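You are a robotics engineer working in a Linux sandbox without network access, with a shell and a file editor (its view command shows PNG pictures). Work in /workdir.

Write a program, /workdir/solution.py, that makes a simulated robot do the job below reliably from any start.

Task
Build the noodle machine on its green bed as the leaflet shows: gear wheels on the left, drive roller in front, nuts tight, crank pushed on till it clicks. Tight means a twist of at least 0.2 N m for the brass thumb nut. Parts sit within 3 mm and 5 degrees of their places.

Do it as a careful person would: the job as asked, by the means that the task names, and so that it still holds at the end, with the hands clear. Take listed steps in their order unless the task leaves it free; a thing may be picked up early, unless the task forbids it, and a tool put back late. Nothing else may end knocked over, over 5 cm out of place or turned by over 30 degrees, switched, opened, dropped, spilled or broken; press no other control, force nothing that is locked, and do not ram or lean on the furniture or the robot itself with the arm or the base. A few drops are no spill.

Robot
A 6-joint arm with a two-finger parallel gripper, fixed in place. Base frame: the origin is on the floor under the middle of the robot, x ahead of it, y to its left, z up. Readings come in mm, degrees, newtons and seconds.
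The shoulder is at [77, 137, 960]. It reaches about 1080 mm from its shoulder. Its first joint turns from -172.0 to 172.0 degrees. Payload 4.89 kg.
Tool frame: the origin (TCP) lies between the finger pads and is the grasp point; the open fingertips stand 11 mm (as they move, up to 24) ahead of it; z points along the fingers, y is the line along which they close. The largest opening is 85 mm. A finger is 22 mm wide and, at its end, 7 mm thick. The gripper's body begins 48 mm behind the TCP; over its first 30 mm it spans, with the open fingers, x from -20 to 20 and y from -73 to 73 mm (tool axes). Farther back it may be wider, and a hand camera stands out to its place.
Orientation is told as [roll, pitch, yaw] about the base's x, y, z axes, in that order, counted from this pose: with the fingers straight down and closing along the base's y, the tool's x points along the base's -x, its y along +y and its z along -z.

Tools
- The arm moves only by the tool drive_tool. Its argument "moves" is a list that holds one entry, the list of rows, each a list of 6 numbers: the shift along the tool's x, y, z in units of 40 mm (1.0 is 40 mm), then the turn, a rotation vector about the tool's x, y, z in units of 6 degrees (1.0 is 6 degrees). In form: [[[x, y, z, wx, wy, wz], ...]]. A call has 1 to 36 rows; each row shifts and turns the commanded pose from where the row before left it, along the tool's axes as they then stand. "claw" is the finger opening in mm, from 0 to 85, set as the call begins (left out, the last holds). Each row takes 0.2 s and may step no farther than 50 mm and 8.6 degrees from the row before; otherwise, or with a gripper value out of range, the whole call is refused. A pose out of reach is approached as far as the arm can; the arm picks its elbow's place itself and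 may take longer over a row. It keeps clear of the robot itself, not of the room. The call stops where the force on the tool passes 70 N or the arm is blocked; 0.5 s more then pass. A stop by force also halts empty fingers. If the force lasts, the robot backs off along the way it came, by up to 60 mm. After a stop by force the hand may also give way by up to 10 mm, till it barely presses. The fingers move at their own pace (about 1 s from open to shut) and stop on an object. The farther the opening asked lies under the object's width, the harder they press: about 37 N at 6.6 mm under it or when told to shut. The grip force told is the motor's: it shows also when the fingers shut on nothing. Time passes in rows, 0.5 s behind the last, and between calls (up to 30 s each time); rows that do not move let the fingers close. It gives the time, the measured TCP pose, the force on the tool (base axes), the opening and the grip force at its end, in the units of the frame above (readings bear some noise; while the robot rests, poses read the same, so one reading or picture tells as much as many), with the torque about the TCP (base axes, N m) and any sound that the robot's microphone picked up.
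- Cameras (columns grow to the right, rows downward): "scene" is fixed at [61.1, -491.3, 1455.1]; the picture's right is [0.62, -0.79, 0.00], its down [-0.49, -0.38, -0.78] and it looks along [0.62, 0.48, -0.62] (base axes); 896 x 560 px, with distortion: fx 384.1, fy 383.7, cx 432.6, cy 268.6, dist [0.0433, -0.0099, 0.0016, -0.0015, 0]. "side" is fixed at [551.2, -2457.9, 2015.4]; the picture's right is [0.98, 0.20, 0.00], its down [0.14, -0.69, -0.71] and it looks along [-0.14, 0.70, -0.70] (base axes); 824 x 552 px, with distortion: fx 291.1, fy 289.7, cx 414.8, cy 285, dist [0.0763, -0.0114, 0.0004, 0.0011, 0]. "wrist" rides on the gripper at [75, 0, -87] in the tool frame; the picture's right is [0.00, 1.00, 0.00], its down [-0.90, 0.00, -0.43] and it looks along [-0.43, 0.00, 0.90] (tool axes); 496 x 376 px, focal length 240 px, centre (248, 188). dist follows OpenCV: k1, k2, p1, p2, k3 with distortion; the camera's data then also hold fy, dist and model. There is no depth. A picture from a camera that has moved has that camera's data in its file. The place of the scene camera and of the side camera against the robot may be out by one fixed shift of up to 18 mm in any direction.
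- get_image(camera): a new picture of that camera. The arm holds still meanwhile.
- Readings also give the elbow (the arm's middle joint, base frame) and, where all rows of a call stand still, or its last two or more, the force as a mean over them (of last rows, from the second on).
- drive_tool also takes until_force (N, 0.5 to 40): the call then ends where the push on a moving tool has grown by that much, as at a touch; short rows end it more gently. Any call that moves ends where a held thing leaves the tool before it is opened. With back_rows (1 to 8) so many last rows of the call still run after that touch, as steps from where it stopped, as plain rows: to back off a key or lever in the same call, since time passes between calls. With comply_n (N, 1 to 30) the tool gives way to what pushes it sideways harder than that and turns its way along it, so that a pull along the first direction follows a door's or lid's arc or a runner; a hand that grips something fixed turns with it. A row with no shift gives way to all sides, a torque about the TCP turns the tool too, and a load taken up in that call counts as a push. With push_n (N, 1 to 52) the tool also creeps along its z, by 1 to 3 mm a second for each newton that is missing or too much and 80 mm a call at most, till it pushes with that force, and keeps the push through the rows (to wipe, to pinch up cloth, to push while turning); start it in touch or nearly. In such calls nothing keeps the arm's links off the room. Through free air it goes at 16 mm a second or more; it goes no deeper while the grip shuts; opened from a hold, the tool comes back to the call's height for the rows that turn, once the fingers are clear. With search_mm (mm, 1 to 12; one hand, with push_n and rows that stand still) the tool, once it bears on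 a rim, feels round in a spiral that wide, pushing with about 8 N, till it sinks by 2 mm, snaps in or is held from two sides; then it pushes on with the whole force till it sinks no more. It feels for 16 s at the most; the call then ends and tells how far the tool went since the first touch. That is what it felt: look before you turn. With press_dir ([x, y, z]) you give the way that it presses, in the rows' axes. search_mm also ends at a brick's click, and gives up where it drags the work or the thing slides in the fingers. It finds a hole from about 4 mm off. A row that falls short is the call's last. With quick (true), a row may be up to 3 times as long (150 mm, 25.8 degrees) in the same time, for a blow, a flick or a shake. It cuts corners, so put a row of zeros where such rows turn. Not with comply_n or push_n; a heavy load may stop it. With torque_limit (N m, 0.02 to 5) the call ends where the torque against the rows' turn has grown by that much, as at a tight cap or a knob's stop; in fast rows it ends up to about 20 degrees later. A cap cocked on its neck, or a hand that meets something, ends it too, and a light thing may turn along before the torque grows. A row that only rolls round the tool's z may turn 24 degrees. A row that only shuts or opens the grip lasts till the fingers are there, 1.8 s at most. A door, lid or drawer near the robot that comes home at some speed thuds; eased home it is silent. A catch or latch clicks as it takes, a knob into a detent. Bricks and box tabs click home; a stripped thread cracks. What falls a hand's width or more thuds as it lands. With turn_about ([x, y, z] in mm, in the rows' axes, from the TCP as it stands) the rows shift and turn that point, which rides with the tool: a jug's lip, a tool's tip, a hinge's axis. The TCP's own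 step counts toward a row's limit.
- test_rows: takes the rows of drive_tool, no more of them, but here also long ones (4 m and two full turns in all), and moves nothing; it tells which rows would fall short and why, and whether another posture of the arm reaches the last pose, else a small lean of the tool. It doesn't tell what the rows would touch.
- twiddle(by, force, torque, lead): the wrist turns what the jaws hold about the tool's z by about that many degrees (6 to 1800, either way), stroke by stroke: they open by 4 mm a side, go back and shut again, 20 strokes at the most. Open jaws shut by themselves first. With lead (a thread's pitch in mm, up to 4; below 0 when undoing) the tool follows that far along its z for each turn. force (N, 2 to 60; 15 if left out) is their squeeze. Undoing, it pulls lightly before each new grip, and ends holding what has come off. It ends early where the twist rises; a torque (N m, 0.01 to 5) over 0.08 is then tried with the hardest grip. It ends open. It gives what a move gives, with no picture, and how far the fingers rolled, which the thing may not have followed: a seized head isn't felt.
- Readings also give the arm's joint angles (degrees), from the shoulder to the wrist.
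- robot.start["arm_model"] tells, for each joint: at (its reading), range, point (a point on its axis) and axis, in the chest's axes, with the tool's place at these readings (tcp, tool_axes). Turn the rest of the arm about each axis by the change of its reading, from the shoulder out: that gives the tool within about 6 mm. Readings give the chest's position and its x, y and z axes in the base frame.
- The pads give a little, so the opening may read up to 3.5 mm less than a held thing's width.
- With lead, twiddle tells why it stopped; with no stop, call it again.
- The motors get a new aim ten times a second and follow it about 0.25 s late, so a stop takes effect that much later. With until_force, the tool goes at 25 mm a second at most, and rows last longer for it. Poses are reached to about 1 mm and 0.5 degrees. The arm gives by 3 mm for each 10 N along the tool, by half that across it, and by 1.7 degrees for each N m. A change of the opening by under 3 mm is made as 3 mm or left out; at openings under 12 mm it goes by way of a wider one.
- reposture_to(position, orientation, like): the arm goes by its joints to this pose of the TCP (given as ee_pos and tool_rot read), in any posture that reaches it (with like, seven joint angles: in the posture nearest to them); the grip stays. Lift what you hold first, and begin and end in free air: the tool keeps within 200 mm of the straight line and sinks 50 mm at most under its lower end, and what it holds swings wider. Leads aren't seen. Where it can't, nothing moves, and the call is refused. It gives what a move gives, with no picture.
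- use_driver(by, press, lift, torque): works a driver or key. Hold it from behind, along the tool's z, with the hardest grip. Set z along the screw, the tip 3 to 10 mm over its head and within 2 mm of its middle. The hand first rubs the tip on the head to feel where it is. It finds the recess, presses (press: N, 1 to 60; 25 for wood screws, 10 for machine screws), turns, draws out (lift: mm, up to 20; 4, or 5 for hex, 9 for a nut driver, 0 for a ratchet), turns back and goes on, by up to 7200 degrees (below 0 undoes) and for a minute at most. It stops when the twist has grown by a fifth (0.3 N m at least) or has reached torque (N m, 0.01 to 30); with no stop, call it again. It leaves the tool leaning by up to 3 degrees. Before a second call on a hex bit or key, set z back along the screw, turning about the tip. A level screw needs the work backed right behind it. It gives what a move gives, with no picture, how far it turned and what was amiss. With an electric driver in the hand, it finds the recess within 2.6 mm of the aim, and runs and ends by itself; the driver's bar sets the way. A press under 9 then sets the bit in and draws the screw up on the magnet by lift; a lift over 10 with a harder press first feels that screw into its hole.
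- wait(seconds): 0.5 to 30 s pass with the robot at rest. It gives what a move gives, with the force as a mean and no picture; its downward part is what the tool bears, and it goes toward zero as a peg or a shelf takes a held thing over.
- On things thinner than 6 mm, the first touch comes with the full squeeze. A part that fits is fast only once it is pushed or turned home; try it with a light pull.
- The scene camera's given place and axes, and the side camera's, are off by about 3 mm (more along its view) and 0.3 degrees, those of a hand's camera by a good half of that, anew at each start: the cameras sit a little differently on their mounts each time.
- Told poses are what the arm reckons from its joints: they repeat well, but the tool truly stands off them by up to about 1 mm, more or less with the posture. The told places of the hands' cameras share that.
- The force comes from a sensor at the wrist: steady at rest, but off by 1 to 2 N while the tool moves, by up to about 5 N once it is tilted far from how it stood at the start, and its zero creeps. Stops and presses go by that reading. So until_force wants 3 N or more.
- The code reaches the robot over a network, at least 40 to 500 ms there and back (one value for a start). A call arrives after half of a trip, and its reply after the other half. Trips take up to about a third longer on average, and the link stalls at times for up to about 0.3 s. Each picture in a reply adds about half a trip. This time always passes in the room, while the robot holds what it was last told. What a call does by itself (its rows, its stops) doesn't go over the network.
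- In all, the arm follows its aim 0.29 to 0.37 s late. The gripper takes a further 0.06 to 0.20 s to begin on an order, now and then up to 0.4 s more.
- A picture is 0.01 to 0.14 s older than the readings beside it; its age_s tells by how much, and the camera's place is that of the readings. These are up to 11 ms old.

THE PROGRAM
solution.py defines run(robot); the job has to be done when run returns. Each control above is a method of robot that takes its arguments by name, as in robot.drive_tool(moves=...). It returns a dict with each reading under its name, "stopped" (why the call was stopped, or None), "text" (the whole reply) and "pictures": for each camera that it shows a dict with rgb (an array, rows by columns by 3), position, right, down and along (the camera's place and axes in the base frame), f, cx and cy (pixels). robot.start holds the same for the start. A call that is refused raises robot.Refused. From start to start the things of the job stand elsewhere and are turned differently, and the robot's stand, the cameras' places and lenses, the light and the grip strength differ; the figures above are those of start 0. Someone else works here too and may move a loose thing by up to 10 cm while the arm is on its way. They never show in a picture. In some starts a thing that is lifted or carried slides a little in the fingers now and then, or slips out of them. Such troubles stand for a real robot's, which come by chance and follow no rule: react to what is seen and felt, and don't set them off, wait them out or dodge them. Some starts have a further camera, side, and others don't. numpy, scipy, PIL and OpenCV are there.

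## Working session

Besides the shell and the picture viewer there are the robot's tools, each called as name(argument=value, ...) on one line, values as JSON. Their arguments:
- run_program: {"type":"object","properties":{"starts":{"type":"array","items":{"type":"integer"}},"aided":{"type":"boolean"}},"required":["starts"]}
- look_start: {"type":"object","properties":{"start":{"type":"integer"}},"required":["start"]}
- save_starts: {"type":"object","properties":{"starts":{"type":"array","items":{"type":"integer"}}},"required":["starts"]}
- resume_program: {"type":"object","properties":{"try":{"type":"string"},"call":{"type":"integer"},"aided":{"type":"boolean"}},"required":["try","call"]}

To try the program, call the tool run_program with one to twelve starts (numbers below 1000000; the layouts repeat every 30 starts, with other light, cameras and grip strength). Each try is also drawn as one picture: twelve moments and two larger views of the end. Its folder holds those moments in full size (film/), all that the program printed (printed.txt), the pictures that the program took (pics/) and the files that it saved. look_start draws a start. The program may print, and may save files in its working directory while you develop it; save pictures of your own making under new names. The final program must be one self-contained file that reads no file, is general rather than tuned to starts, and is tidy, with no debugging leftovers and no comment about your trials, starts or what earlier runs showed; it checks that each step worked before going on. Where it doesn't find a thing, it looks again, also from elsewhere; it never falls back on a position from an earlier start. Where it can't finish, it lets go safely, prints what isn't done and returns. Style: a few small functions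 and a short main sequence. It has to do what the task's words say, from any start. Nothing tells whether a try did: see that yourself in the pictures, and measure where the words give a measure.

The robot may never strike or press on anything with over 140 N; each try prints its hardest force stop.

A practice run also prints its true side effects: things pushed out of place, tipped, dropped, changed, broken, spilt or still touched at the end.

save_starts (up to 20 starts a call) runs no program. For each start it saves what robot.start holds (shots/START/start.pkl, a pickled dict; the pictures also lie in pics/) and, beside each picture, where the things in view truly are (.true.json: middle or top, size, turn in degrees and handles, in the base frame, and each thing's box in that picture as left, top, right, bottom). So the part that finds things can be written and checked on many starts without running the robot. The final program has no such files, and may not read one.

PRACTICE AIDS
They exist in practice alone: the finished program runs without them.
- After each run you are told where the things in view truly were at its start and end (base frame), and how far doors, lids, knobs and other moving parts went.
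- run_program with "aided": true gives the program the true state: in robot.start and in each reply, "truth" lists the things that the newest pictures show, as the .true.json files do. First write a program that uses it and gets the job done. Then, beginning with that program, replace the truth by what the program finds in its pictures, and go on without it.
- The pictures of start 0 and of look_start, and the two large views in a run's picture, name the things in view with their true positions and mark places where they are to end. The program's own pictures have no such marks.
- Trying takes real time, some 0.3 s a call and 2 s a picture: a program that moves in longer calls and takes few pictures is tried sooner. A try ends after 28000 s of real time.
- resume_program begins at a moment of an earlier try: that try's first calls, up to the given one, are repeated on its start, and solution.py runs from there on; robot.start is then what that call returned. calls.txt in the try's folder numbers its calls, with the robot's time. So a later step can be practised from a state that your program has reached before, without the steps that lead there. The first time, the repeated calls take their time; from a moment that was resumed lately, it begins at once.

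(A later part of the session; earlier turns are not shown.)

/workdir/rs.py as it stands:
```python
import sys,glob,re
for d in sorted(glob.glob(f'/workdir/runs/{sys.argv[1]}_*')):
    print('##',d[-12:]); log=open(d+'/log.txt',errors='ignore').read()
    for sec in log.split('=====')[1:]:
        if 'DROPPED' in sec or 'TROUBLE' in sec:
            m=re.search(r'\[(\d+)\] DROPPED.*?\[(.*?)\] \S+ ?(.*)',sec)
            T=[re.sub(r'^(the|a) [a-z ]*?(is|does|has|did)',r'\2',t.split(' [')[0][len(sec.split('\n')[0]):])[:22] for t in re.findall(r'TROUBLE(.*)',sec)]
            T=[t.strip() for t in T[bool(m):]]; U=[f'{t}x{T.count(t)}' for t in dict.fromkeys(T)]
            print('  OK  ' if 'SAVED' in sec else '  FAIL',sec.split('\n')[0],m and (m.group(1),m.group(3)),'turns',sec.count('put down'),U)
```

```bash
cd /workdir && cat src/h_work.py
```

```text
# ---------------------------------------------------------------- handling

IN_HAND = (3, 0.6, 3, 2, 4, 1.5)
SLIPS = [(0, 6, 0), (0, 12, 0), (8, 0, 0), (-8, 0, 0), (0, 0, 10), (0, 0, -10), (0, 3, 22), (0, 3, -22)]
FREE = (2, 2, 2, 2, 2, 2)
TIGHT, PITCH = 0.35, 1.25


class Fitter(Bench):
    """Takes parts from the table and sets them into the machine."""

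    def __init__(self, arm):
        super().__init__(arm)
        self.missed = []

    def fall(self, job, seat, tool, width, but=()):
        """How far above its seat a part has to be let go for the fingers to have room, or None."""
        for height in np.arange(job.stop, job.fall + 0.1, 0.5):
            if all(self.clearance(self.bed.pose @ job.before(seat, height) @ tool, opening, but) > 0.3
                   for opening in (width + 4, width)):
                return height
        return None

    def grip_room(self, thing, grip, but=()):
        """The clearance that the hand has on its way to a grip."""
        tool = thing.pose @ grip.start
        if tool[2, 2] > -0.45 or self.arm.kinematics.solve(shift(z=50) @ tool) is None:
            return -100.0
        return min(self.clearance(tool @ shift(z=-back), grip.opening, [thing, *but]) + back / 20 for back in (0, 40))

    def choose(self, job, things):
        """The part, the grip and the seat that leave the hand the most room, or None."""
        best = np.inf, None
        for grip, thing in itertools.product(job.grips, things):
            cost = grip.cost + 3 * self.missed.count(grip)
            room = self.grip_room(thing, grip) if cost < best[0] else 0
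            cost += 1.5 * max(5 - room, 0)
            for seat in job.seats if room > 1 and cost < best[0] else ():
                fall = self.fall(job, seat, grip.tool, grip.width, [thing])
                ends = [self.arm.kinematics.solve(pose) for pose in (
                    thing.pose @ grip.start, self.bed.pose @ shift(z=130 - seat[2, 3] / 2) @ seat @ grip.tool)]
                if fall is not None and ends[1] is not None:
                    twist = max(abs(ends[0][5]), abs(ends[1][5]), 90) - 90
                    snug = 3 - self.clearance(self.bed.pose @ job.before(seat, fall) @ grip.tool, grip.width + 4)
                    total = cost + (fall - job.stop) / 5 + twist / 40 + max(snug, 0) / 2
                    best = min(best, (total, (thing, grip, seat)), key=lambda option: option[0])
        if best[1]: debug("choose", best[0], best[1][1].cost, best[1][1].width, best[1][1].tool[:3, 3], best[1][1].tool[:3, 2])
        return best[1]

    def sight(self, thing, grip):
        """Looks at a part from close over its grip, to see whether it is still there and just where."""
        tool = thing.pose @ grip.start
        for back in (110, 150, 190):
            if self.clearance(tool @ shift(z=-back), 85) > 16:
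                self.travel(tool @ shift(z=-back), claw=85)
                view = self.arm.look()
                break
        else:
            view = self.look_at(thing.pose[:3, 3], 260)
        self.update(view)
        if thing not in self.loose:
            raise Trouble(f"the {thing.kind.name} is not where it was")

    def check_hold(self, view):
        """Measures how the part lies in the fingers, also where it has slid or swung in them."""
        def attempt(guess):
            move, sure = fit([view], [Thing(self.held.kind, guess)], IN_HAND, (8, 5, 3, 2, 1.5), view.tool)
            return sure, move @ guess

        if self.held.shape.gleaming:
            return
        self.screened([view])
        pads = shift(z=fingertip(self.arm.width) - 7)
        slips = [view.tool @ pads @ shift(x, 0, z) @ turn(y=swing) @ inv(pads) @ self.held.pose for x, z, swing in SLIPS]
        sure, pose = likeliest(attempt, view.tool @ self.held.pose, slips)
        debug("hold", sure, between(np.eye(4), inv(view.tool) @ pose @ inv(self.held.pose)), self.arm.width, self.arm.force)
        if sure < 0.33:
            raise Trouble(f"the {self.held.kind.name} does not show clearly in the fingers")
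        snap(view, [Thing(self.held.kind, pose)])
        self.held.pose = inv(view.tool) @ pose

    def check_machine(self, view):
        """Measures where the machine stands, as seen from this posture of the arm."""
        machine = [self.bed, *self.built]
        self.screened([view])
        if self.held:
            view.things.append((self.held.shape, view.tool @ self.held.pose))
        move, sure = fit([view], machine, (0.6, 0.6, 0.4, 0.01, 0.01, 0.2), (3, 2, 1.5))
        debug("machine", sure, between(self.bed.pose, move @ self.bed.pose))
        for thing in machine if sure > 0.3 else ():
            thing.pose = move @ thing.pose
        snap(view, machine)

    def pick(self, thing, grip):
        """Takes hold of a part and lifts it a little."""
        arm, tool = self.arm, thing.pose @ grip.start
        self.travel(tool @ shift(z=-35), claw=grip.opening)
        reached = arm.sink(tool, (0, 0), 2.5)
        if reached:
            arm.claw(0)
        debug("gripped", arm.width, arm.force, between(tool, arm.pose))
        if not (reached and max(1, grip.width - 3.5) < arm.width < grip.width + 2):
            self.missed.append(grip)
            self.let_go(grip.opening - 4)
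            raise Trouble(f"the fingers did not close on the {thing.kind.name}")
        self.loose.remove(thing)
        self.held = Thing(thing.kind, shift(*between(arm.pose, tool)[:3] * (1, 0, 1)) @ inv(grip.tool))
        arm.grasp = arm.width
        arm.move(shift(z=15) @ tool, 6)
        self.check_hold(arm.look())

    def aim_at(self, job, seat, distance):
        """The pose of the tool that has the held part a distance before a seat."""
        return self.bed.pose @ job.before(seat, distance) @ inv(self.held.pose)

    def bring(self, job, seat):
        """Carries the part to just before where it enters the machine, and sets it there by sight."""
        self.travel(self.aim_at(job, seat, job.entry + 13))
        view = self.arm.look()
        self.check_hold(view)
        self.check_machine(view)
        self.arm.align(self.aim_at(job, seat, job.entry + 3), self.held.pose[2, 3])

    def insert(self, job, seat, width):
        """Takes the part in as far as the fingers have room; where it catches, the hand feels for the way."""
        arm, way = self.arm, -self.bed.pose[:3, :3] @ job.out
        for _ in range(3):
            self.bring(job, seat)
            fall = self.fall(job, seat, inv(self.held.pose), width)
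            debug("fall", fall, between(self.aim_at(job, seat, job.entry + 3), arm.pose))
            if fall is None:
                raise Trouble(f"the {job.kind.name} has slid too far in the fingers")
            depth, slack = (fall, 1.5) if fall > job.stop else (fall - 1.5, 4)
            goal = self.aim_at(job, seat, depth)
            if arm.sink(goal, (8, 4), slack):
                debug("lowered", arm.short_of(goal, way), arm.force, bool(arm.reply["stopped"]))
                return
            arm.press(way, 8, search_mm=3)
            left = arm.short_of(goal, way)
            debug("searched", left, between(goal, arm.pose), arm.reply["stopped"])
            if left < slack or arm.sink(shift(*way * left) @ arm.aim, (8, 4), slack):
                return
            out = -way * (job.entry + 8 - depth - arm.short_of(goal, way))
            arm.move(shift(*out) @ arm.aim, 10)
        raise Trouble(f"the {job.kind.name} does not go in")

    def let_go(self, width):
        """Opens the fingers a little and draws them back."""
        arm = self.arm
        arm.claw(max(width + 4, 12))
        self.held = None
        arm.move(arm.aim @ shift(z=-40), 12)

    def inspect(self, job, seat):
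        """Looks where a part was let go, from a second side if it is not clearly in its seat."""
        views, yaw = [], heading(-self.arm.aim[:3, 0])
        if job.kind is CRANK:
            seat, yaw = SHAFT @ turn(x=-90), heading(self.bed.pose[:3, 1])
        for swing in (0, 70):
            views.append(self.look_at(apply(self.bed.pose @ seat, (0, 0, 0)), 230, yaw + swing))
            self.check_machine(views[-1])
            guesses = [guess for height in np.arange(job.stop, min(job.entry, 14) + 1, 3.5)
                       for guess in around(self.bed.pose @ job.before(seat, height), 4)]
            if job.kind is CRANK:
                guesses = [self.bed.pose @ SHAFT @ shift(x) @ turn(x=roll) for x in (1, 5) for roll in range(0, 360, 6)]
            findings = [locate(self.screened(views), job.kind, guess, self.white, FREE, (5, 3, 2, 1.5))
                        for guess in guesses]
            sure, pose = surest((sure + 0.08 * (self.misfit(job, pose) < 1), pose) for sure, pose in findings)
            debug("inspect", job.name, sure, self.misfit(job, pose), between(self.bed.pose @ seat, pose))
            snap(views[-1], [Thing(job.kind, pose)])
            if sure > 0.5 and self.misfit(job, pose) < 0.8:
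                break
        if sure > 0.36:
            self.loose.append(Thing(job.kind, pose))

    def misfit(self, job, pose):
        """How far a part is from where it slides to by itself; 1 is the most that counts as in place."""
        errors = []
        for seat in job.seats:
            target, axis = self.bed.pose @ job.before(seat, job.stop), job.kind.axis
            angle = norm(between(target, pose)[3:]) if axis is None else np.degrees(norm((target - pose)[:3, axis]))
            errors.append(max(norm(between(target, pose)[:3]) / job.play, angle / 4))
        return min(errors)

    def set_in(self, job):
        """Takes a part for a job, sets it into the machine and looks how it lies there."""
        things = self.at_hand(job.kind)
        things = [thing for thing in things if self.on_bed(thing.pose)] or things
        plan = self.choose(job, things)
        if plan:
            self.sight(*plan[:2])
            plan = self.choose(job, plan[:1])
        if not plan:
            return self.turn_over(things[0])
        thing, grip, seat = plan
        self.pick(thing, grip)
        self.arm.heard = ""
        self.insert(job, seat, grip.width)
        if job.kind is CRANK and "snap" not in self.arm.heard:
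            self.push_on()
        self.let_go(grip.width)
        self.inspect(job, seat)

    def on_bed(self, pose):
        return np.all(np.abs(apply(inv(self.bed.pose), pose[:3, 3])[:2]) < (100, 82))

    def screw_down(self, job, nut):
        """Turns a nut that sits on its post till it is down and the twist has twice risen to tight."""
        arm, seat, height, stops = self.arm, self.bed.pose @ job.seats[0], job.stop, 0
        yaw = turn(z=arm.kinematics.bearing(seat[:3, 3]))
        self.travel(level(seat) @ shift(z=height + 35) @ yaw @ NUT_GRIPS[0].tool, claw=36)
        for _ in range(8):
            arm.align(level(seat) @ shift(z=height + 0.5) @ turn(z=heading(-arm.pose[:3, 0])) @ NUT_GRIPS[0].tool)
            tight = arm.twiddle(by=900, force=15, torque=TIGHT, lead=PITCH)
            view = self.screened([arm.look()], [nut])
            sure, nut.pose = surest(locate(view, NUT, shift(z=z) @ seat, self.white, (0.5, 0.5, 2, 0.01, 0.01, 0.01))
                                    for z in (0, 3, 6, 9))
            height = max(0, nut.pose[2, 3] - seat[2, 3])
            debug("nut", height, sure)
            stops = stops + 1 if tight else 0
            if stops > 1 and height < 3.5 or sure < 0.25:
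                break
        arm.move(shift(z=40) @ arm.aim, 12)
        if stops < 2 or height > 3.5:
            self.loose.remove(nut)
            raise Trouble(f"the {job.name} does not screw down")

    def push_on(self):
        """Pushes the held crank on; where it does not click, a light lift tells whether it is on the shaft at all."""
        arm, out = self.arm, self.bed.pose[:3, 0]
        arm.press(-out, 20)
        arm.touch(shift(*out * 1.5) @ arm.aim, 30)
        rest = arm.aim
        if "snap" not in arm.heard:
            on_shaft = arm.touch(shift(*out + 4 * EZ) @ rest, 5, (5, 0))
            arm.move(rest if on_shaft else shift(*out * 25) @ rest, 10)
            if not on_shaft:
                raise Trouble("the crank has missed its shaft")

    def push_home(self):
        """Pushes on the crank's hub with the shut fingers till it clicks."""
        arm, way = self.arm, -self.bed.pose[:3, 0]
        tool = self.bed.pose @ SHAFT @ shift(26 + 11, 0, -6) @ turn(z=180) @ DOWN @ shift(z=-fingertip(0))
        self.travel(shift(*-way * 25) @ tool, claw=0)
        arm.touch(shift(*way * 3) @ tool, 8)
        for force in (20, 35, 50):
            if "snap" not in arm.heard:
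                arm.press(way, force)
        debug("pushed", arm.heard, arm.short_of(tool, way))
        arm.move(shift(*-way * 25) @ tool, 10)
        if "snap" not in arm.heard:
            raise Trouble("the crank does not click")

    def free_place(self, kind, rest, tool, width, but=()):
        """A place at which a part that is held in some way can be left at rest, and taken on from; or None."""
        onward = onward_grips(kind, rest)
        for place in self.free_places(kind, rest) if kind is COMB or is_steep(rest @ tool) else ():
            if (place @ tool)[2, 2] < -0.6 and all(
                    self.clearance(place @ tool @ shift(z=-back), width, but) > 2 + back / 8 for back in (0, 40)):
                if kind is COMB or any(self.grip_room(Thing(kind, place), grip, but) > 4 for grip in onward):
                    return place
        return None

    def put_down(self, rests):
        """Sets the held part down gently, out of the way, in the first of the rests that there is room for."""
        arm, kind = self.arm, self.held.kind
        places = (self.free_place(kind, rest, inv(self.held.pose), arm.width + 8) for rest in rests)
        place = next((place for place in places if place is not None), None)
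        if place is None:
            raise Trouble(f"there is no place to put the {kind.name} down")
        self.travel(shift(z=30) @ place @ inv(self.held.pose))
        with contextlib.suppress(Trouble):
            self.check_hold(arm.look())
        tool = place @ inv(self.held.pose)
        arm.align(shift(z=25) @ tool)
        arm.touch(shift(z=-3) @ tool, 4, (0, 12))
        debug("put down", place[:3, 3], place[2, :3], between(tool, arm.pose))
        self.let_go(arm.width + 4)

    def regrip(self, thing):
        """A grip by which a part can be put down as near to upright as may be, or None."""
        rooms = [(min(self.grip_room(thing, grip), 4) - 3 * self.missed.count(grip), grip) for grip in GRIPS[thing.kind]]
        for rest in thing.kind.ways:
            options = [(room - 6 * max((thing.pose @ grip.start)[2, 2], (rest @ grip.tool)[2, 2]), grip)
                       for room, grip in rooms if room > 1 and (thing.kind is COMB or is_steep(rest @ grip.tool))]
            for _, grip in best_first(options)[:4]:
                if self.free_place(thing.kind, rest, grip.tool, grip.width + 8, [thing]) is not None:
                    return grip
        return None

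    def turn_over(self, thing):
        """Lays a part that offers no grip for its job down in a better way, or else clears a neighbour away."""
        gaps = [(-gap((thing.shape, thing.pose), (other.shape, other.pose), 50), other)
                for other in self.loose if other not in (thing, *self.racked())]
        for part in [thing] + [other for nearness, other in best_first(gaps)[:2] if nearness > -50]:
            grip = self.regrip(part)
            debug("turn over", part.kind.name, part.pose[:3, 3], part.pose[2, :3], grip and grip.width)
            if grip:
                self.sight(part, grip)
                self.pick(part, grip)
                return self.put_down(part.kind.ways)
        self.loose.remove(thing)
        self.last_seen[thing.kind] = thing.pose[:3, 3]
        raise Trouble(f"there is no free grip on the {thing.kind.name}")

    def recover(self, job):
        """Empties the hand and finds out where the parts lie now: near the hand, else on the whole table."""
        if self.arm.grasp:
            self.put_down(self.held.kind.ways)
        self.held, spot = None, self.last_seen.pop(job.kind, self.arm.pose[:3, 3])
        if job.kind in self.missing() and self.on_bed(shift(*spot)):
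            self.inspect(job, job.seats[0])
        if not self.placed(job):
            self.look_round(spot, job.kind)
        if job.kind in self.missing() and not self.placed(job):
            self.survey(job.kind)
        if not self.at_hand(job.kind):
            raise Trouble(f"a {job.kind.name} is not to be found")

    def complete(self, job):
        """Does a step of the leaflet, again if need be, till its part is seen in place."""
        self.missed, reason = [], "it does not stay in its place"
        for attempt in range(10):
            try:
                if attempt or not self.at_hand(job.kind):
                    self.recover(job)
                if not self.placed(job):
                    self.set_in(job)
                for thing in self.placed(job)[:1]:
                    if job.kind is NUT:
                        self.screw_down(job, thing)
                    if job.kind is CRANK and "snap" not in self.arm.heard:
                        self.push_home()
                    self.loose.remove(thing)
                    self.built.append(thing)
                    return
            except Trouble as trouble:
                debug("TROUBLE", job.name, trouble, self.arm.pose[:3, 3], self.arm.width)
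                reason = trouble
        raise Trouble(reason)

    def placed(self, job):
        return [thing for thing in self.at_hand(job.kind) if self.misfit(job, thing.pose) < 1]
```

```bash
cd /workdir && python3 rs.py 027 | cut -c1-220; ls runs | tail -20; cat dev.py; cat m.py
```

```text
## /027_start10
  OK    left bearing block ('149', 'on bed') turns 0 []
  OK    back short smooth roller ('218', 'on bed') turns 0 ['the short smooth rollx1']
  OK    left top bar None turns 0 ['a part has slipped oux1']
  FAIL  front left thumb nut ('450', 'on bed') turns 0 ['a part has slipped oux1', 'the brass thumb nut ix4', 'a brass thumb nut isx2', 'the fingers did not cx2']
## /027_start11
  OK    left side cheek ('49', '') turns 0 []
  OK    back noodle comb ('179', '') turns 0 []
  FAIL  front noodle comb None turns 0 ['the fingers did not cx9', 'there is no free gripx1']
## /027_start12
  OK    left side cheek ('50', 'on bed') turns 0 []
  OK    back noodle comb ('190', '') turns 0 []
  OK    front noodle comb None turns 2 ['the noodle comb has sx1']
  OK    right bearing block ('295', '') turns 0 []
  OK    back left thumb nut None turns 0 ['the fingers did not cx1']
  OK    front right thumb nut ('619', '') turns 0 []
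  FAIL  front left thumb nut ('701', '') turns 0 ['a brass thumb nut isx4', 'the fingers did not cx1', 'the brass thumb nut ix4']
## s/027_start7
  OK    right side cheek ('65', 'on bed') turns 2 []
  FAIL  front grooved roller ('158', '') turns 0 ['there is no free gripx9']
## s/027_start8
  OK    back grooved roller ('84', 'on bed') turns 0 []
  OK    front grooved roller None turns 2 ['the grooved roller dox1', 'the grooved roller hax1']
  OK    front noodle comb ('194', '') turns 1 []
  OK    right bearing block ('257', '') turns 2 []
  OK    back short smooth roller ('324', '') turns 0 []
  OK    back right thumb nut ('464', '') turns 0 []
  FAIL  front left thumb nut None turns 0 ['the brass thumb nut ix7', 'a brass thumb nut isx2', 'the fingers did not cx1']
## s/027_start9
  OK    left side cheek ('51', 'on bed') turns 1 []
  FAIL  right side cheek None turns 9 ['a part has slipped oux1']
025_start19
025_start20
025_start21
025_start22
025_start23
025_start24
025_start25
025_start31
025_start33
025_start34
026_start1
026_start2
026_start3
026_start5
027_start10
027_start11
027_start12
027_start7
027_start8
027_start9
import glob,os,pickle,json,sys,time
for _f in sorted(glob.glob('/workdir/src/*.py')): exec(compile(open(_f).read(),_f,'exec'))
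from geo import load
from rect import pad
def draw(view,items,scale=3,margin=15,full=False,rad=14):
    im=cv2.resize((255*(view.rgb[:,:,::-1].clip(0,255)/255)**0.75).astype(np.uint8),None,fx=scale,fy=scale,interpolation=cv2.INTER_CUBIC)
    allp=[]
    for shape,pose in items:
        p,px,n=view.outline(shape,pose); o,c=view.find_edges(px,n,1.5); allp.append(px)
        for q,oo,cc in zip(px,o,c):
            cv2.circle(im,tuple(int(v) for v in ((q+0.5)*scale*16-8)),rad,(0,255,0) if cc>0.4 and abs(oo)<0.8 else (0,0,255),-1,cv2.LINE_AA,4)
    if not full and sum(map(len,allp)):
        a=np.vstack(allp); lo=np.maximum(a.min(0)-margin,0)*scale; hi=(a.max(0)+margin)*scale
        im=im[int(lo[1]):int(hi[1]),int(lo[0]):int(hi[0])]
    return np.ascontiguousarray(im[::-1,::-1])
def truth(s):
    T={}
    for c in ['scene','wrist','side']:
        try: t=json.load(open(f'/workdir/shots/{s%30}/pics/000_{c}.true.json'))
        except: continue
        for x in t['things']: T[(x['name'],tuple(x['centre']))]=x
    return list(T.values())
np.set_printoptions(suppress=True,precision=2,linewidth=160)

def pics(run):
    d=glob.glob(f'/workdir/runs/{run}*')[0]
    calls=[l for l in open(d+'/replies.txt')]; fs=sorted(glob.glob(d+'/pics/*wrist.png')); fs=[f for f in fs if '/000_' not in f]
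    out={}; w=85; k=0; n=sum('get_image' in l for l in calls); fs=fs[-n:]
    for l in calls:
        if 'width: ' in l: w=float(l.split('width: ')[1].split()[0])
        if 'get_image' in l: out[int(l[1:l.index(']')])]=(fs[k],w); k+=1
    return d,out
def state(run,call):
    d=glob.glob(f'/workdir/runs/{run}*')[0]
    class R: start={}
    return restore(R,f'{d}/state{call}.pkl')
def view_at(run,call,b):
    f,w=pics(run)[1][call]; v=View(load(f),b.arm.correction); v.things=[(jaws_shape(round(w)),v.tool)]; return v
import sys,glob,cv2,numpy as np
# m.py run cols scale patterns...
run,cols,scale=sys.argv[1],int(sys.argv[2]),float(sys.argv[3]); t=[]
for p in sys.argv[4:]:
    crop=None
    if '@' in p: p,c=p.split('@'); crop=list(map(int,c.split(',')))
    for f in sorted(glob.glob(f'/workdir/runs/{run}*/{p}')):
        i=cv2.imread(f)
        if 'wrist' in f: i=cv2.resize((255*(i[::-1,::-1]/255.)**0.75).astype(np.uint8),None,fx=2,fy=2,interpolation=cv2.INTER_CUBIC)
        if crop: i=i[crop[1]:crop[3],crop[0]:crop[2]]
        i=cv2.resize(i,None,fx=scale,fy=scale,interpolation=cv2.INTER_AREA if scale<1 else cv2.INTER_CUBIC)
        cv2.putText(i,f.split('/')[-1],(5,18),0,0.55,(0,255,255),1); t.append(i)
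H=max(i.shape[0] for i in t);W=max(i.shape[1] for i in t)
t=[np.pad(i,((0,H-i.shape[0]),(0,W-i.shape[1]),(0,0))) for i in t]
while len(t)%cols: t.append(t[0]*0)
cv2.imwrite('/workdir/v/a.png',np.vstack([np.hstack(t[k:k+cols]) for k in range(0,len(t),cols)]))
```

```bash
cd /workdir && for s in 8 12; do echo "#### $s"; grep -n -A400 "===== back right thumb\|===== front right thumb" runs/027_start$s/log.txt | grep -v "  see \|twiddle\|machine\|rack \|travel" | cut -c1-170 | tail -75; done
```

```text
#### 8
472-[488] nut 4.94 0.81
474-[492] nut 1.76 0.81
476-[495] nut 0.43 0.83
478-[498] nut 0.44 0.87
479-[499] SAVED
480-[499] ===== front left thumb nut
483-[503] found brass thumb nut 0.4 [ 558.85 -100.29  878.54] -89.2 [-0.06  0.95 -0.29]
484-[503] found brass thumb nut 0.37 [698.77  -4.91 821.01] -91.87 [-0.01  0.95  0.32]
485-[503] found brass thumb nut 0.38 [659.65  -4.86 870.86] -88.88 [ 0.02  0.98 -0.21]
486-[503] found brass thumb nut 0.4 [584.86 -71.78 819.25] -90.19 [ 0.02  0.94 -0.35]
487-[503] found brass thumb nut 0.35 [696.58  -4.88 825.46] -94.75 [-0.34  0.93  0.14]
488-[517] found brass thumb nut 0.54 [581.53 -86.62 852.56] -89.78 [-0.17  0.96 -0.24]
489-[517] turn over brass thumb nut [581.53 -86.62 852.56] [-0.17  0.96 -0.24] 25
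491-[519] TROUBLE front left thumb nut the brass thumb nut is not where it was [ 396.53 -101.16  957.5 ] 85.1
494-[523] found brass thumb nut 0.4 [593.25 -72.32 803.67] -90.65 [ 0.01  0.95 -0.31]
495-[523] found brass thumb nut 0.41 [601.96 -91.89 790.5 ] -96.4 [-0.02  0.95 -0.3 ]
496-[523] found brass thumb nut 0.4 [591.36 -77.08 809.34] -90.39 [ 0.02  0.95 -0.3 ]
497-[537] found brass thumb nut 0.34 [742.92 417.37 739.87] -0.0 [0. 0. 1.]
498-[537] found brass thumb nut 0.43 [742.32 416.97 736.79] -0.03 [-0.14  0.01  0.99]
499-[537] found brass thumb nut 0.37 [422.43 531.2  821.98] -14.6 [ 0.    0.98 -0.19]
500-[537] found brass thumb nut 0.4 [768.63 537.5  803.88] -19.88 [-0.03  0.95 -0.32]
501-[537] found brass thumb nut 0.33 [747.6  413.3  755.21] -104.72 [-0.33  0.9  -0.29]
502-[537] found brass thumb nut 0.35 [747.6  412.71 754.71] -112.13 [ 0.17  0.94 -0.28]
503-[537] TROUBLE front left thumb nut a brass thumb nut is not to be found [570.5   10.12 980.97] 85.1
506-[541] found brass thumb nut 0.53 [604.75 -86.71 780.35] -89.64 [ 0.02  0.95 -0.32]
507-[541] turn over brass thumb nut [604.75 -86.71 780.35] [ 0.02  0.95 -0.32] 25
509-[546] gripped 0.0 [-0.16 -0.53  0.85] [ 0.37  0.33  0.2  -0.01 -0.15  0.39]
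510-[548] TROUBLE front left thumb nut the fingers did not close on the brass thumb nut [589.84 -85.57 840.57] 35.0
515-[552] turn over brass thumb nut [605.53 -88.13 780.36] [ 0.02  0.95 -0.32] 25
518-[555] TROUBLE front left thumb nut the brass thumb nut is not where it was [585.93 -86.11 911.51] 85.1
521-[559] found brass thumb nut 0.37 [ 574.66 -106.79  880.76] -88.1 [-0.06  0.94 -0.33]
522-[559] found brass thumb nut 0.38 [607.11 -80.01 795.08] -91.73 [ 0.01  0.93 -0.36]
523-[559] found brass thumb nut 0.38 [606.26 -93.89 783.47] -93.93 [-0.    0.95 -0.3 ]
524-[559] found brass thumb nut 0.38 [599.98 -81.38 791.33] -94.3 [ 0.17  0.96 -0.21]
525-[559] found brass thumb nut 0.33 [702.8   -7.9  825.45] -88.58 [-0.02  0.96  0.27]
526-[573] found brass thumb nut 0.38 [382.58 421.84 740.  ] 0.0 [0. 0. 1.]
527-[573] found brass thumb nut 0.35 [744.62 414.66 739.92] -0.0 [0. 0. 1.]
528-[573] found brass thumb nut 0.54 [404.46 412.38 785.03] -15.19 [-0.    0.98 -0.19]
529-[573] turn over brass thumb nut [404.46 412.38 785.03] [-0.    0.98 -0.19] 25
531-[575] TROUBLE front left thumb nut the brass thumb nut is not where it was [393.77 377.5  913.2 ] 85.1
532-[579] found brass thumb nut 0.52 [403.16 415.52 806.68] -13.48 [ 0.01  0.96 -0.26]
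533-[579] turn over brass thumb nut [403.16 415.52 806.68] [ 0.01  0.96 -0.26] 25
535-[582] TROUBLE front left thumb nut the brass thumb nut is not where it was [400.04 405.39 937.57] 85.1
536-[586] found brass thumb nut 0.52 [401.46 402.91 804.74] -15.63 [-0.    0.96 -0.28]
537-[586] turn over brass thumb nut [401.46 402.91 804.74] [-0.    0.96 -0.28] 25
539-[589] TROUBLE front left thumb nut the brass thumb nut is not where it was [398.76 391.21 935.1 ] 85.1
540-[593] found brass thumb nut 0.47 [403.4  414.48 806.92] -15.09 [-0.    0.94 -0.35]
541-[593] found brass thumb nut 0.46 [404.5  407.15 795.93] -14.95 [-0.    0.95 -0.33]
542-[593] found brass thumb nut 0.48 [405.06 403.44 794.33] -19.01 [ 0.34  0.92 -0.19]
543-[593] found brass thumb nut 0.46 [399.76 402.2  807.38] -19.22 [ 0.33  0.92 -0.19]
544-[593] found brass thumb nut 0.47 [399.71 402.22 807.38] -13.35 [-0.17  0.97 -0.19]
545-[607] found brass thumb nut 0.45 [431.24 531.99 810.71] -15.54 [-0.    0.95 -0.3 ]
546-[607] found brass thumb nut 0.44 [436.02 530.48 811.26] -15.33 [-0.    0.95 -0.31]
547-[607] found brass thumb nut 0.38 [517.12 -64.87 846.86] -92.54 [ 0.01  0.73 -0.68]
548-[607] found brass thumb nut 0.38 [512.5  -63.49 851.77] -92.54 [ 0.01  0.73 -0.68]
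549-[607] TROUBLE front left thumb nut a brass thumb nut is not to be found [ 551.26   -9.97 1019.91] 85.1
552-[611] found brass thumb nut 0.56 [ 642.09 -105.46  813.18] -91.41 [ 0.02  0.85 -0.53]
553-[611] turn over brass thumb nut [ 642.09 -105.46  813.18] [ 0.02  0.85 -0.53] 25
556-[614] TROUBLE front left thumb nut the brass thumb nut is not where it was [ 595.03 -102.07  936.08] 85.1
559-[618] found brass thumb nut 0.37 [607.26 -72.99 826.77] -90.51 [ 0.    0.99 -0.11]
560-[618] found brass thumb nut 0.36 [607.27 -73.17 826.55] -89.57 [-0.17  0.98 -0.11]
561-[618] found brass thumb nut 0.37 [607.31 -73.01 826.38] -92.71 [ 0.34  0.93 -0.11]
562-[618] found brass thumb nut 0.35 [607.27 -72.96 826.62] -91.37 [ 0.18  0.98 -0.11]
563-[618] found brass thumb nut 0.36 [607.67 -78.16 822.67] -88.52 [-0.34  0.94 -0.1 ]
564-[632] found brass thumb nut 0.54 [583.25 -84.64 847.98] -86.04 [-0.16  0.96 -0.24]
565-[632] turn over brass thumb nut [583.25 -84.64 847.98] [-0.16  0.96 -0.24] 25
567-[634] TROUBLE front left thumb nut the brass thumb nut is not where it was [ 392.4  -115.89  953.81] 85.1
568-Traceback (most recent call last):
569-  File "solution.py", line 1654, in run
570-    exec(open('/workdir/exp.py').read(),dict(globals(),robot=robot,fresh=fresh))
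571-    ~~~~^^^^^^^^^^^^^^^^^^^^^^^^^^^^^^^^^^^^^^^^^^^^^^^^^^^^^^^^^^^^^^^^^^^^^^^^
572-  File "<string>", line 17, in <module>
573-  File "solution.py", line 1608, in complete
574-    raise Trouble(reason)
575-<run_path>.Trouble: the brass thumb nut is not where it was
#### 12
653-[705] found brass thumb nut 0.43 [ 459.63 -158.43  755.44] 1.62 [-0.17  0.98 -0.04]
654-[705] found brass thumb nut 0.43 [ 459.71 -158.39  755.19] 1.74 [-0.34  0.94 -0.04]
655-[705] found brass thumb nut 0.42 [ 457.42 -161.16  763.12] -5.91 [-0.05  0.95  0.3 ]
656-[705] found brass thumb nut 0.42 [ 459.49 -158.42  755.93] 1.18 [ 0.17  0.98 -0.04]
657-[719] found brass thumb nut 0.36 [ 995.94 -106.88  740.03] 0.0 [-0. -0.  1.]
658-[719] found brass thumb nut 0.36 [ 996.85 -108.43  740.04] -0.0 [-0. -0.  1.]
659-[719] found brass thumb nut 0.46 [ 500.55 -472.46  785.7 ] 49.85 [0.17 0.97 0.19]
660-[719] found brass thumb nut 0.46 [ 500.57 -472.47  785.68] 49.76 [0.17 0.97 0.19]
661-[719] found brass thumb nut 0.45 [ 500.46 -472.35  786.2 ] 48.03 [-0.    0.98  0.21]
662-[719] found brass thumb nut 0.45 [ 500.48 -472.28  786.19] 49.83 [0.17 0.96 0.21]
663-[719] found brass thumb nut 0.45 [ 500.45 -472.35  786.13] 43.59 [-0.34  0.92  0.21]
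664-[719] TROUBLE front left thumb nut a brass thumb nut is not to be found [ 525.28 -428.35  981.88] 85.2
667-[723] found brass thumb nut 0.64 [ 518.36 -490.97  771.63] -134.38 [ 0.04  0.94 -0.34]
668-[723] turn over brass thumb nut [ 518.36 -490.97  771.63] [ 0.04  0.94 -0.34] 25
671-[728] gripped 0.0 [-1.    0.27  0.8 ] [-0.08  0.03 -0.03  0.03  0.02  0.07]
672-[730] TROUBLE front left thumb nut the fingers did not close on the brass thumb nut [ 508.72 -478.71  831.28] 34.8
677-[734] turn over brass thumb nut [ 516.61 -493.56  771.63] [ 0.04  0.94 -0.34] 25
680-[737] TROUBLE front left thumb nut the brass thumb nut is not where it was [ 505.28 -475.1   901.19] 84.8
683-[741] found brass thumb nut 0.46 [ 507.14 -469.44  784.31] 44.81 [0.01 0.98 0.21]
684-[741] found brass thumb nut 0.46 [ 507.07 -469.81  783.18] 47.21 [0.17 0.96 0.2 ]
685-[741] found brass thumb nut 0.45 [ 507.03 -468.84  786.44] 40.57 [-0.33  0.92  0.21]
686-[741] found brass thumb nut 0.46 [ 507.08 -470.34  781.66] 45.55 [0.   0.98 0.2 ]
687-[741] found brass thumb nut 0.45 [ 507.11 -470.09  782.32] 49.4 [0.34 0.92 0.21]
688-[755] found brass thumb nut 0.37 [ 460.07 -169.04  739.95] 0.0 [-0. -0.  1.]
689-[755] TROUBLE front left thumb nut a brass thumb nut is not to be found [ 551.96 -398.02  981.86] 84.8
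692-[759] found brass thumb nut 0.42 [ 509.21 -464.97  772.75] 48.85 [-0.01  0.97  0.22]
693-[759] found brass thumb nut 0.48 [ 506.85 -479.25  769.92] 52.27 [0.16 0.92 0.35]
694-[759] found brass thumb nut 0.47 [ 507.14 -479.41  769.21] 55.91 [0.32 0.88 0.35]
695-[759] found brass thumb nut 0.47 [ 507.34 -479.58  768.34] 41.1 [-0.32  0.88  0.36]
696-[759] found brass thumb nut 0.42 [ 500.59 -466.02  788.83] 46.19 [-0.17  0.96  0.24]
697-[773] found brass thumb nut 0.38 [ 996.9  -108.26  740.03] -0.0 [-0. -0.  1.]
698-[773] found brass thumb nut 0.42 [718.9  -18.79 810.35] -136.26 [-0.33  0.87 -0.37]
699-[773] found brass thumb nut 0.4 [718.79 -18.77 810.59] -144.34 [-0.02  0.93 -0.37]
700-[773] found brass thumb nut 0.42 [731.61 -12.05 808.1 ] -152.03 [ 0.12  0.93 -0.34]
701-[773] found brass thumb nut 0.39 [720.62 -20.34 804.67] -140.53 [-0.18  0.91 -0.37]
702-[773] found brass thumb nut 0.44 [731.47 -12.55 807.85] -156.38 [ 0.28  0.9  -0.34]
703-[773] TROUBLE front left thumb nut a brass thumb nut is not to be found [ 542.13 -416.82  942.56] 84.8
706-[777] found brass thumb nut 0.5 [ 519.84 -482.23  786.42] -133.43 [ 0.04  0.94 -0.33]
707-[777] turn over brass thumb nut [ 519.84 -482.23  786.42] [ 0.04  0.94 -0.33] 25
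710-[780] TROUBLE front left thumb nut the brass thumb nut is not where it was [ 509.55 -464.5   915.84] 84.8
713-[784] found brass thumb nut 0.47 [ 506.85 -469.93  778.12] 41.69 [-0.33  0.93  0.17]
714-[784] found brass thumb nut 0.47 [ 506.9  -469.84  778.36] 47.29 [0.17 0.97 0.18]
715-[784] found brass thumb nut 0.47 [ 507.08 -469.98  777.41] 45.69 [0.   0.99 0.17]
716-[784] found brass thumb nut 0.46 [ 507.08 -470.23  776.89] 44.48 [-0.17  0.97  0.17]
717-[784] found brass thumb nut 0.47 [ 507.1  -470.04  777.44] 49.52 [0.34 0.92 0.18]
718-[798] found brass thumb nut 0.45 [ 461.03 -169.1   739.94] 0.0 [-0.  0.  1.]
719-[798] found brass thumb nut 0.39 [ 996.81 -106.66  740.1 ] 0.0 [-0. -0.  1.]
720-[798] found brass thumb nut 0.39 [ 996.8  -106.64  740.08] 0.0 [-0. -0.  1.]
721-[798] found brass thumb nut 0.57 [ 810.17 -382.01  842.18] -156.04 [-0.01  0.82 -0.58]
722-[798] turn over brass thumb nut [ 810.17 -382.01  842.18] [-0.01  0.82 -0.58] 25
724-[801] TROUBLE front left thumb nut the brass thumb nut is not where it was [ 786.35 -332.48  961.45] 84.8
726-[806] found brass thumb nut 0.45 [ 872.32 -337.49  857.65] -142.31 [-0.17  0.97 -0.16]
727-[806] found brass thumb nut 0.43 [ 871.46 -337.94  858.36] -145.73 [ 0.17  0.97 -0.16]
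728-[806] found brass thumb nut 0.41 [ 870.36 -338.8   858.03] -140.75 [-0.34  0.93 -0.16]
729-[806] found brass thumb nut 0.44 [ 871.6  -337.8   858.58] -147.45 [ 0.33  0.93 -0.17]
730-[806] found brass thumb nut 0.43 [ 871.41 -337.98  858.33] -144.21 [-0.    0.99 -0.16]
731-[820] found brass thumb nut 0.36 [ 997.06 -108.4   739.97] -0.0 [-0.  0.  1.]
732-[820] found brass thumb nut 0.37 [ 996.99 -108.36  739.92] -0.0 [-0. -0.  1.]
733-[820] found brass thumb nut 0.45 [ 500.52 -472.21  785.82] 50.05 [0.17 0.97 0.18]
734-[820] found brass thumb nut 0.45 [ 500.65 -472.22  785.48] 46.03 [-0.17  0.97  0.17]
735-[820] found brass thumb nut 0.45 [ 500.44 -472.15  786.2 ] 44.65 [-0.34  0.92  0.19]
736-[820] found brass thumb nut 0.44 [ 500.52 -472.18  785.99] 46.31 [-0.17  0.97  0.18]
737-[820] found brass thumb nut 0.45 [ 500.49 -472.07  786.29] 52.09 [0.33 0.92 0.19]
738-[820] TROUBLE front left thumb nut a brass thumb nut is not to be found [ 525.24 -428.47  981.91] 84.8
741-[824] found brass thumb nut 0.53 [ 517.59 -485.86  783.19] -133.39 [ 0.04  0.94 -0.33]
742-[824] turn over brass thumb nut [ 517.59 -485.86  783.19] [ 0.04  0.94 -0.33] 25
745-[827] TROUBLE front left thumb nut the brass thumb nut is not where it was [ 506.31 -468.23  912.24] 84.8
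746-Traceback (most recent call last):
747-  File "solution.py", line 1654, in run
748-    exec(open('/workdir/exp.py').read(),dict(globals(),robot=robot,fresh=fresh))
749-    ~~~~^^^^^^^^^^^^^^^^^^^^^^^^^^^^^^^^^^^^^^^^^^^^^^^^^^^^^^^^^^^^^^^^^^^^^^^^
750-  File "<string>", line 17, in <module>
751-  File "solution.py", line 1608, in complete
752-    raise Trouble(reason)
753-<run_path>.Trouble: the brass thumb nut is not where it was
```

```bash
cd /workdir && echo "### 9"; grep -A400 "===== right side cheek" runs/027_start9/log.txt | grep -v "  see \|twiddle\|machine\|rack \|travel" | cut -c1-170 | head -50; echo "### 11";  grep -A400 "===== back noodle comb" runs/027_start11/log.txt | grep -v "  see \|twiddle\|machine\|rack \|travel" | cut -c1-170 | head -60
```

```text
### 9
[96] ===== right side cheek
[96] turn over side cheek [ 814.79 -179.44  749.04] [ 0.    1.   -0.02] 55
[101] gripped 55.3 [-0.44 -0.08  0.86] [ 0.01 -0.25 -0.26  0.31  0.12 -0.12]
[103] hold 0.77 [ 0.57 -0.29 -0.07 -1.15 -0.34 -0.52] 55.3 [-0.43 -0.04 -2.85]
[105] hold 0.78 [-0.4  -0.05  0.18 -0.14  0.3  -0.09] 55.3 [ 1.2  -0.71 -3.59]
[109] put down [ 698.19 -326.72  800.  ] [-1.  0.  0.] [ 0.93 -0.48  0.57 -0.02  0.17 -0.05]
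[115] found side cheek 0.81 [ 698.36 -326.77  798.18] 84.47 [-1.  0.  0.]
[115] turn over side cheek [ 698.36 -326.77  798.18] [-1.  0.  0.] 20
[120] gripped 19.9 [ 0.54 -0.9   0.46] [ 0.38  0.49  0.41 -0.04 -0.09 -0.09]
[122] hold 0.9 [ 0.87  0.07 -2.48  0.02 -1.32  0.15] 19.9 [ 0.72 -0.86 -3.22]
[123] TROUBLE right side cheek a part has slipped out of the fingers [ 803.38 -220.26  866.67] 0.0
[127] found side cheek 0.83 [ 754.67 -289.93  747.85] 64.17 [-0.01  1.    0.01]
[127] turn over side cheek [ 754.67 -289.93  747.85] [-0.01  1.    0.01] None
[127] turn over bearing block [ 657.2  -337.33  739.27] [-0.  0.  1.] 20
[132] gripped 19.9 [-0.02 -0.02  1.11] [ 0.43  0.24  0.31 -0.2  -0.1   0.18]
[134] hold 0.91 [ 0.4   0.08  0.11  0.23  0.48 -0.1 ] 19.9 [-0.53  0.24 -1.62]
[136] hold 0.85 [ 0.13  0.01  0.18 -0.48 -0.35 -0.05] 19.9 [-0.05  0.16 -2.06]
[138] put down [ 675.23 -300.    740.  ] [0. 0. 1.] [ 0.4  -0.18  0.69  0.25 -0.07 -0.15]
[144] found bearing block 0.83 [ 674.62 -299.29  740.07] 29.96 [ 0. -0.  1.]
[144] turn over side cheek [ 755.18 -289.56  747.93] [-0.01  1.    0.01] None
[144] turn over bearing block [ 674.62 -299.29  740.07] [ 0. -0.  1.] 20
[149] gripped 19.9 [-0.55  0.71  1.38] [-0.41 -0.34 -0.18 -0.   -0.1  -0.18]
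[151] hold 0.92 [ 0.25 -0.07  0.81 -0.05  0.16  0.26] 19.9 [-0.31  0.18 -1.59]
[153] hold 0.91 [ 0.01 -0.01  0.04  0.02 -0.    0.02] 19.9 [-0.1  -0.16 -1.79]
[155] put down [ 675.23 -300.    740.  ] [0. 0. 1.] [-0.59 -0.06  1.03 -0.03  0.06 -0.02]
[161] found bearing block 0.83 [ 675.89 -299.15  740.21] 30.19 [0. 0. 1.]
[161] turn over side cheek [ 755.26 -289.39  747.98] [-0.01  1.    0.01] None
[161] turn over bearing block [ 675.89 -299.15  740.21] [0. 0. 1.] 20
[166] gripped 19.9 [-0.58  0.19  1.09] [ 0.37  0.12 -0.39 -0.2   0.   -0.15]
[168] hold 0.9 [ 0.13  0.01  1.2   0.13 -0.06  0.19] 19.9 [-0.51  0.35 -1.65]
[170] hold 0.86 [-0.22  0.06 -0.03 -0.02  0.27 -0.05] 19.9 [-0.07  0.46 -1.96]
[172] put down [ 670.74 -297.75  740.  ] [0. 0. 1.] [ 0.25 -0.12  0.49  0.11  0.11  0.05]
[178] found bearing block 0.86 [ 670.91 -297.73  739.88] 0.0 [ 0. -0.  1.]
[178] turn over side cheek [ 755.52 -289.56  748.04] [-0.01  1.    0.01] None
[178] turn over bearing block [ 670.91 -297.73  739.88] [ 0. -0.  1.] 20
[183] gripped 19.9 [-0.41  0.03  1.33] [-0.67  0.3   0.6  -0.   -0.1  -0.24]
[185] hold 0.89 [ 0.06 -0.02  0.42  0.11  0.33  0.12] 19.9 [-0.27  0.75 -1.7 ]
[187] hold 0.91 [ 0.11 -0.05  0.15 -0.18 -0.27  0.04] 19.9 [-0.09  0.24 -1.85]
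[189] put down [ 675.23 -300.    740.  ] [0. 0. 1.] [-0.58 -0.23  0.73 -0.17 -0.14  0.15]
[195] found bearing block 0.83 [ 675.64 -299.13  739.88] 29.92 [0. 0. 1.]
[195] turn over side cheek [ 755.05 -289.44  748.07] [-0.01  1.    0.01] None
[195] turn over bearing block [ 675.64 -299.13  739.88] [0. 0. 1.] 20
[200] gripped 19.9 [-0.3   0.14  1.15] [-0.5  -0.19  0.26 -0.3  -0.    0.22]
[202] hold 0.93 [ 0.65  0.02  0.42  0.11  0.01 -0.01] 19.9 [-0.64 -0.03 -1.66]
[204] hold 0.92 [-0.01 -0.01  0.01  0.11 -0.    0.03] 19.9 [-0.08 -0.03 -1.81]
[206] put down [ 675.23 -300.    740.  ] [0. 0. 1.] [-0.89 -0.23  0.87 -0.08  0.01  0.22]
[212] found bearing block 0.82 [ 676.21 -298.98  740.08] 29.68 [0. 0. 1.]
[212] turn over side cheek [ 755.12 -289.33  748.1 ] [-0.01  1.    0.01] None
[212] turn over bearing block [ 676.21 -298.98  740.08] [0. 0. 1.] 20
[217] gripped 19.9 [-0.37  0.75  1.14] [-0.06 -0.96 -1.01 -0.2  -0.2   0.11]
### 11
[169] ===== back noodle comb
[169] choose 4.15 0.0 6 [ 0.   -0.   24.49] [-0.  0. -1.]
[171] choose 4.15 0.0 6 [ 0.   -0.   24.49] [-0.  0. -1.]
[174] gripped 5.9 [-0.63 -0.44  0.18] [ 0.25 -0.55  0.28  0.   -0.3  -0.12]
[176] hold 0.84 [-0.76  0.29 -0.39  1.37  1.81 -0.03] 5.9 [-0.04 -0.3  -0.71]
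[179] DROPPED back noodle comb [425.31 419.52 897.2 ] 0.0 
[179] TROUBLE back noodle comb a part has slipped out of the fingers [425.32 418.94 921.01] 0.0
[183] found noodle comb 0.42 [356.   420.14 777.29] 142.11 [ 0. -0.  1.]
[183] found noodle comb 0.43 [355.96 420.13 777.3 ] 142.14 [ 0. -0.  1.]
[183] found noodle comb 0.83 [358.15 431.35 760.87] -40.62 [ 0.17  0.98 -0.08]
[183] choose 4.15 0.0 6 [ 0.   -0.   24.49] [-0.  0. -1.]
[185] choose 4.15 0.0 6 [ 0.   -0.   24.49] [-0.  0. -1.]
[188] gripped 5.9 [-0.49  0.24  0.32] [ 0.26 -0.55 -0.48  0.1  -0.2   0.07]
[190] hold 0.81 [-1.96 -0.13 -0.24 -0.08  2.71  0.12] 5.9 [-0.35 -0.02 -0.54]
[192] hold 0.82 [ 1.78 -0.15  1.1   0.19 -1.35 -0.14] 5.9 [-1.03 -0.17  2.34]
[195] fall 14.0 [ 0.27 -0.33 -0.43 -0.08 -0.16  0.22]
[196] lowered 0.42 [ 0.23 -0.72  4.49] False
[200] inspect back noodle comb 0.95 0.21 [ 0.18 -0.45  0.37 -0.03  0.2   0.03]
[200] SAVED
[200] ===== front noodle comb
[200] turn over noodle comb [358.15 431.35 760.87] [ 0.17  0.98 -0.08] 29
[205] gripped 0.0 [-0.64  0.32 -0.52] [-0.05  0.28  0.52  0.46 -0.14 -0.24]
[207] TROUBLE front noodle comb the fingers did not close on the noodle comb [362.36 429.38 825.91] 38.9
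[211] turn over noodle comb [358.   429.54 760.88] [ 0.17  0.98 -0.08] 29
[216] gripped 0.0 [-0.84  0.33 -0.11] [-0.85 -0.56  0.17  0.05 -0.15 -0.06]
[218] TROUBLE front noodle comb the fingers did not close on the noodle comb [362.91 428.72 821.7 ] 38.9
[222] turn over noodle comb [357.74 429.63 760.89] [ 0.17  0.98 -0.08] 29
[227] gripped 0.0 [-1.1   0.32 -0.28] [ 0.7  -0.13 -0.18  0.05 -0.05 -0.12]
[229] TROUBLE front noodle comb the fingers did not close on the noodle comb [364.88 425.5  821.62] 38.9
[233] turn over noodle comb [358.83 428.85 760.91] [ 0.17  0.98 -0.08] 29
[238] gripped 0.0 [-0.73  0.6   0.04] [ 1.22  0.5  -0.01 -0.25  0.15 -0.15]
[240] TROUBLE front noodle comb the fingers did not close on the noodle comb [364.83 425.92 825.71] 38.9
[244] turn over noodle comb [358.71 429.19 760.93] [ 0.17  0.98 -0.08] 29
[249] gripped 0.0 [-0.71  0.14  0.21] [-0.71  0.17  0.04 -0.21 -0.28  0.09]
[251] TROUBLE front noodle comb the fingers did not close on the noodle comb [350.48 437.78 825.45] 38.9
[255] turn over noodle comb [357.49 429.77 760.95] [ 0.17  0.98 -0.08] 29
[261] gripped 0.0 [-0.6  -0.12  0.36] [ 0.42 -0.79  0.12  0.08  0.19 -0.06]
[263] TROUBLE front noodle comb the fingers did not close on the noodle comb [348.56 439.83 825.37] 38.9
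[267] turn over noodle comb [357.03 430.39 760.95] [ 0.17  0.98 -0.08] 29
[272] gripped 0.0 [-0.86  0.12  0.19] [ 0.23  0.3  -0.34  0.11  0.01 -0.03]
[274] TROUBLE front noodle comb the fingers did not close on the noodle comb [350.61 437.9  822.17] 38.9
[278] turn over noodle comb [357.16 430.45 760.97] [ 0.17  0.98 -0.08] 29
[284] gripped 0.0 [-0.31 -0.13  0.22] [-0.55  0.4   0.08 -0.11 -0.21 -0.05]
[286] TROUBLE front noodle comb the fingers did not close on the noodle comb [350.8  440.14 821.27] 38.9
[290] turn over noodle comb [357.58 430.52 760.96] [ 0.17  0.98 -0.08] None
[290] TROUBLE front noodle comb there is no free grip on the noodle comb [352.22 406.78 987.72] 85.1
[294] found noodle comb 0.58 [348.79 421.03 777.22] 141.17 [ 0. -0.  1.]
[294] choose 4.36 0.0 6 [ 0.   -0.   24.49] [-0.  0. -1.]
[296] choose 4.36 0.0 6 [ 0.   -0.   24.49] [-0.  0. -1.]
[299] gripped 0.0 [-0.56  0.38  0.  ] [-0.45  0.58 -0.17 -0.3   0.1  -0.2 ]
[301] TROUBLE front noodle comb the fingers did not close on the noodle comb [355.35 428.17 842.28] 14.1
Traceback (most recent call last):
  File "solution.py", line 1654, in run
    exec(open('/workdir/exp.py').read(),dict(globals(),robot=robot,fresh=fresh))
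    ~~~~^^^^^^^^^^^^^^^^^^^^^^^^^^^^^^^^^^^^^^^^^^^^^^^^^^^^^^^^^^^^^^^^^^^^^^^^
  File "<string>", line 17, in <module>
  File "solution.py", line 1608, in complete
    raise Trouble(reason)
<run_path>.Trouble: the fingers did not close on the noodle comb
```

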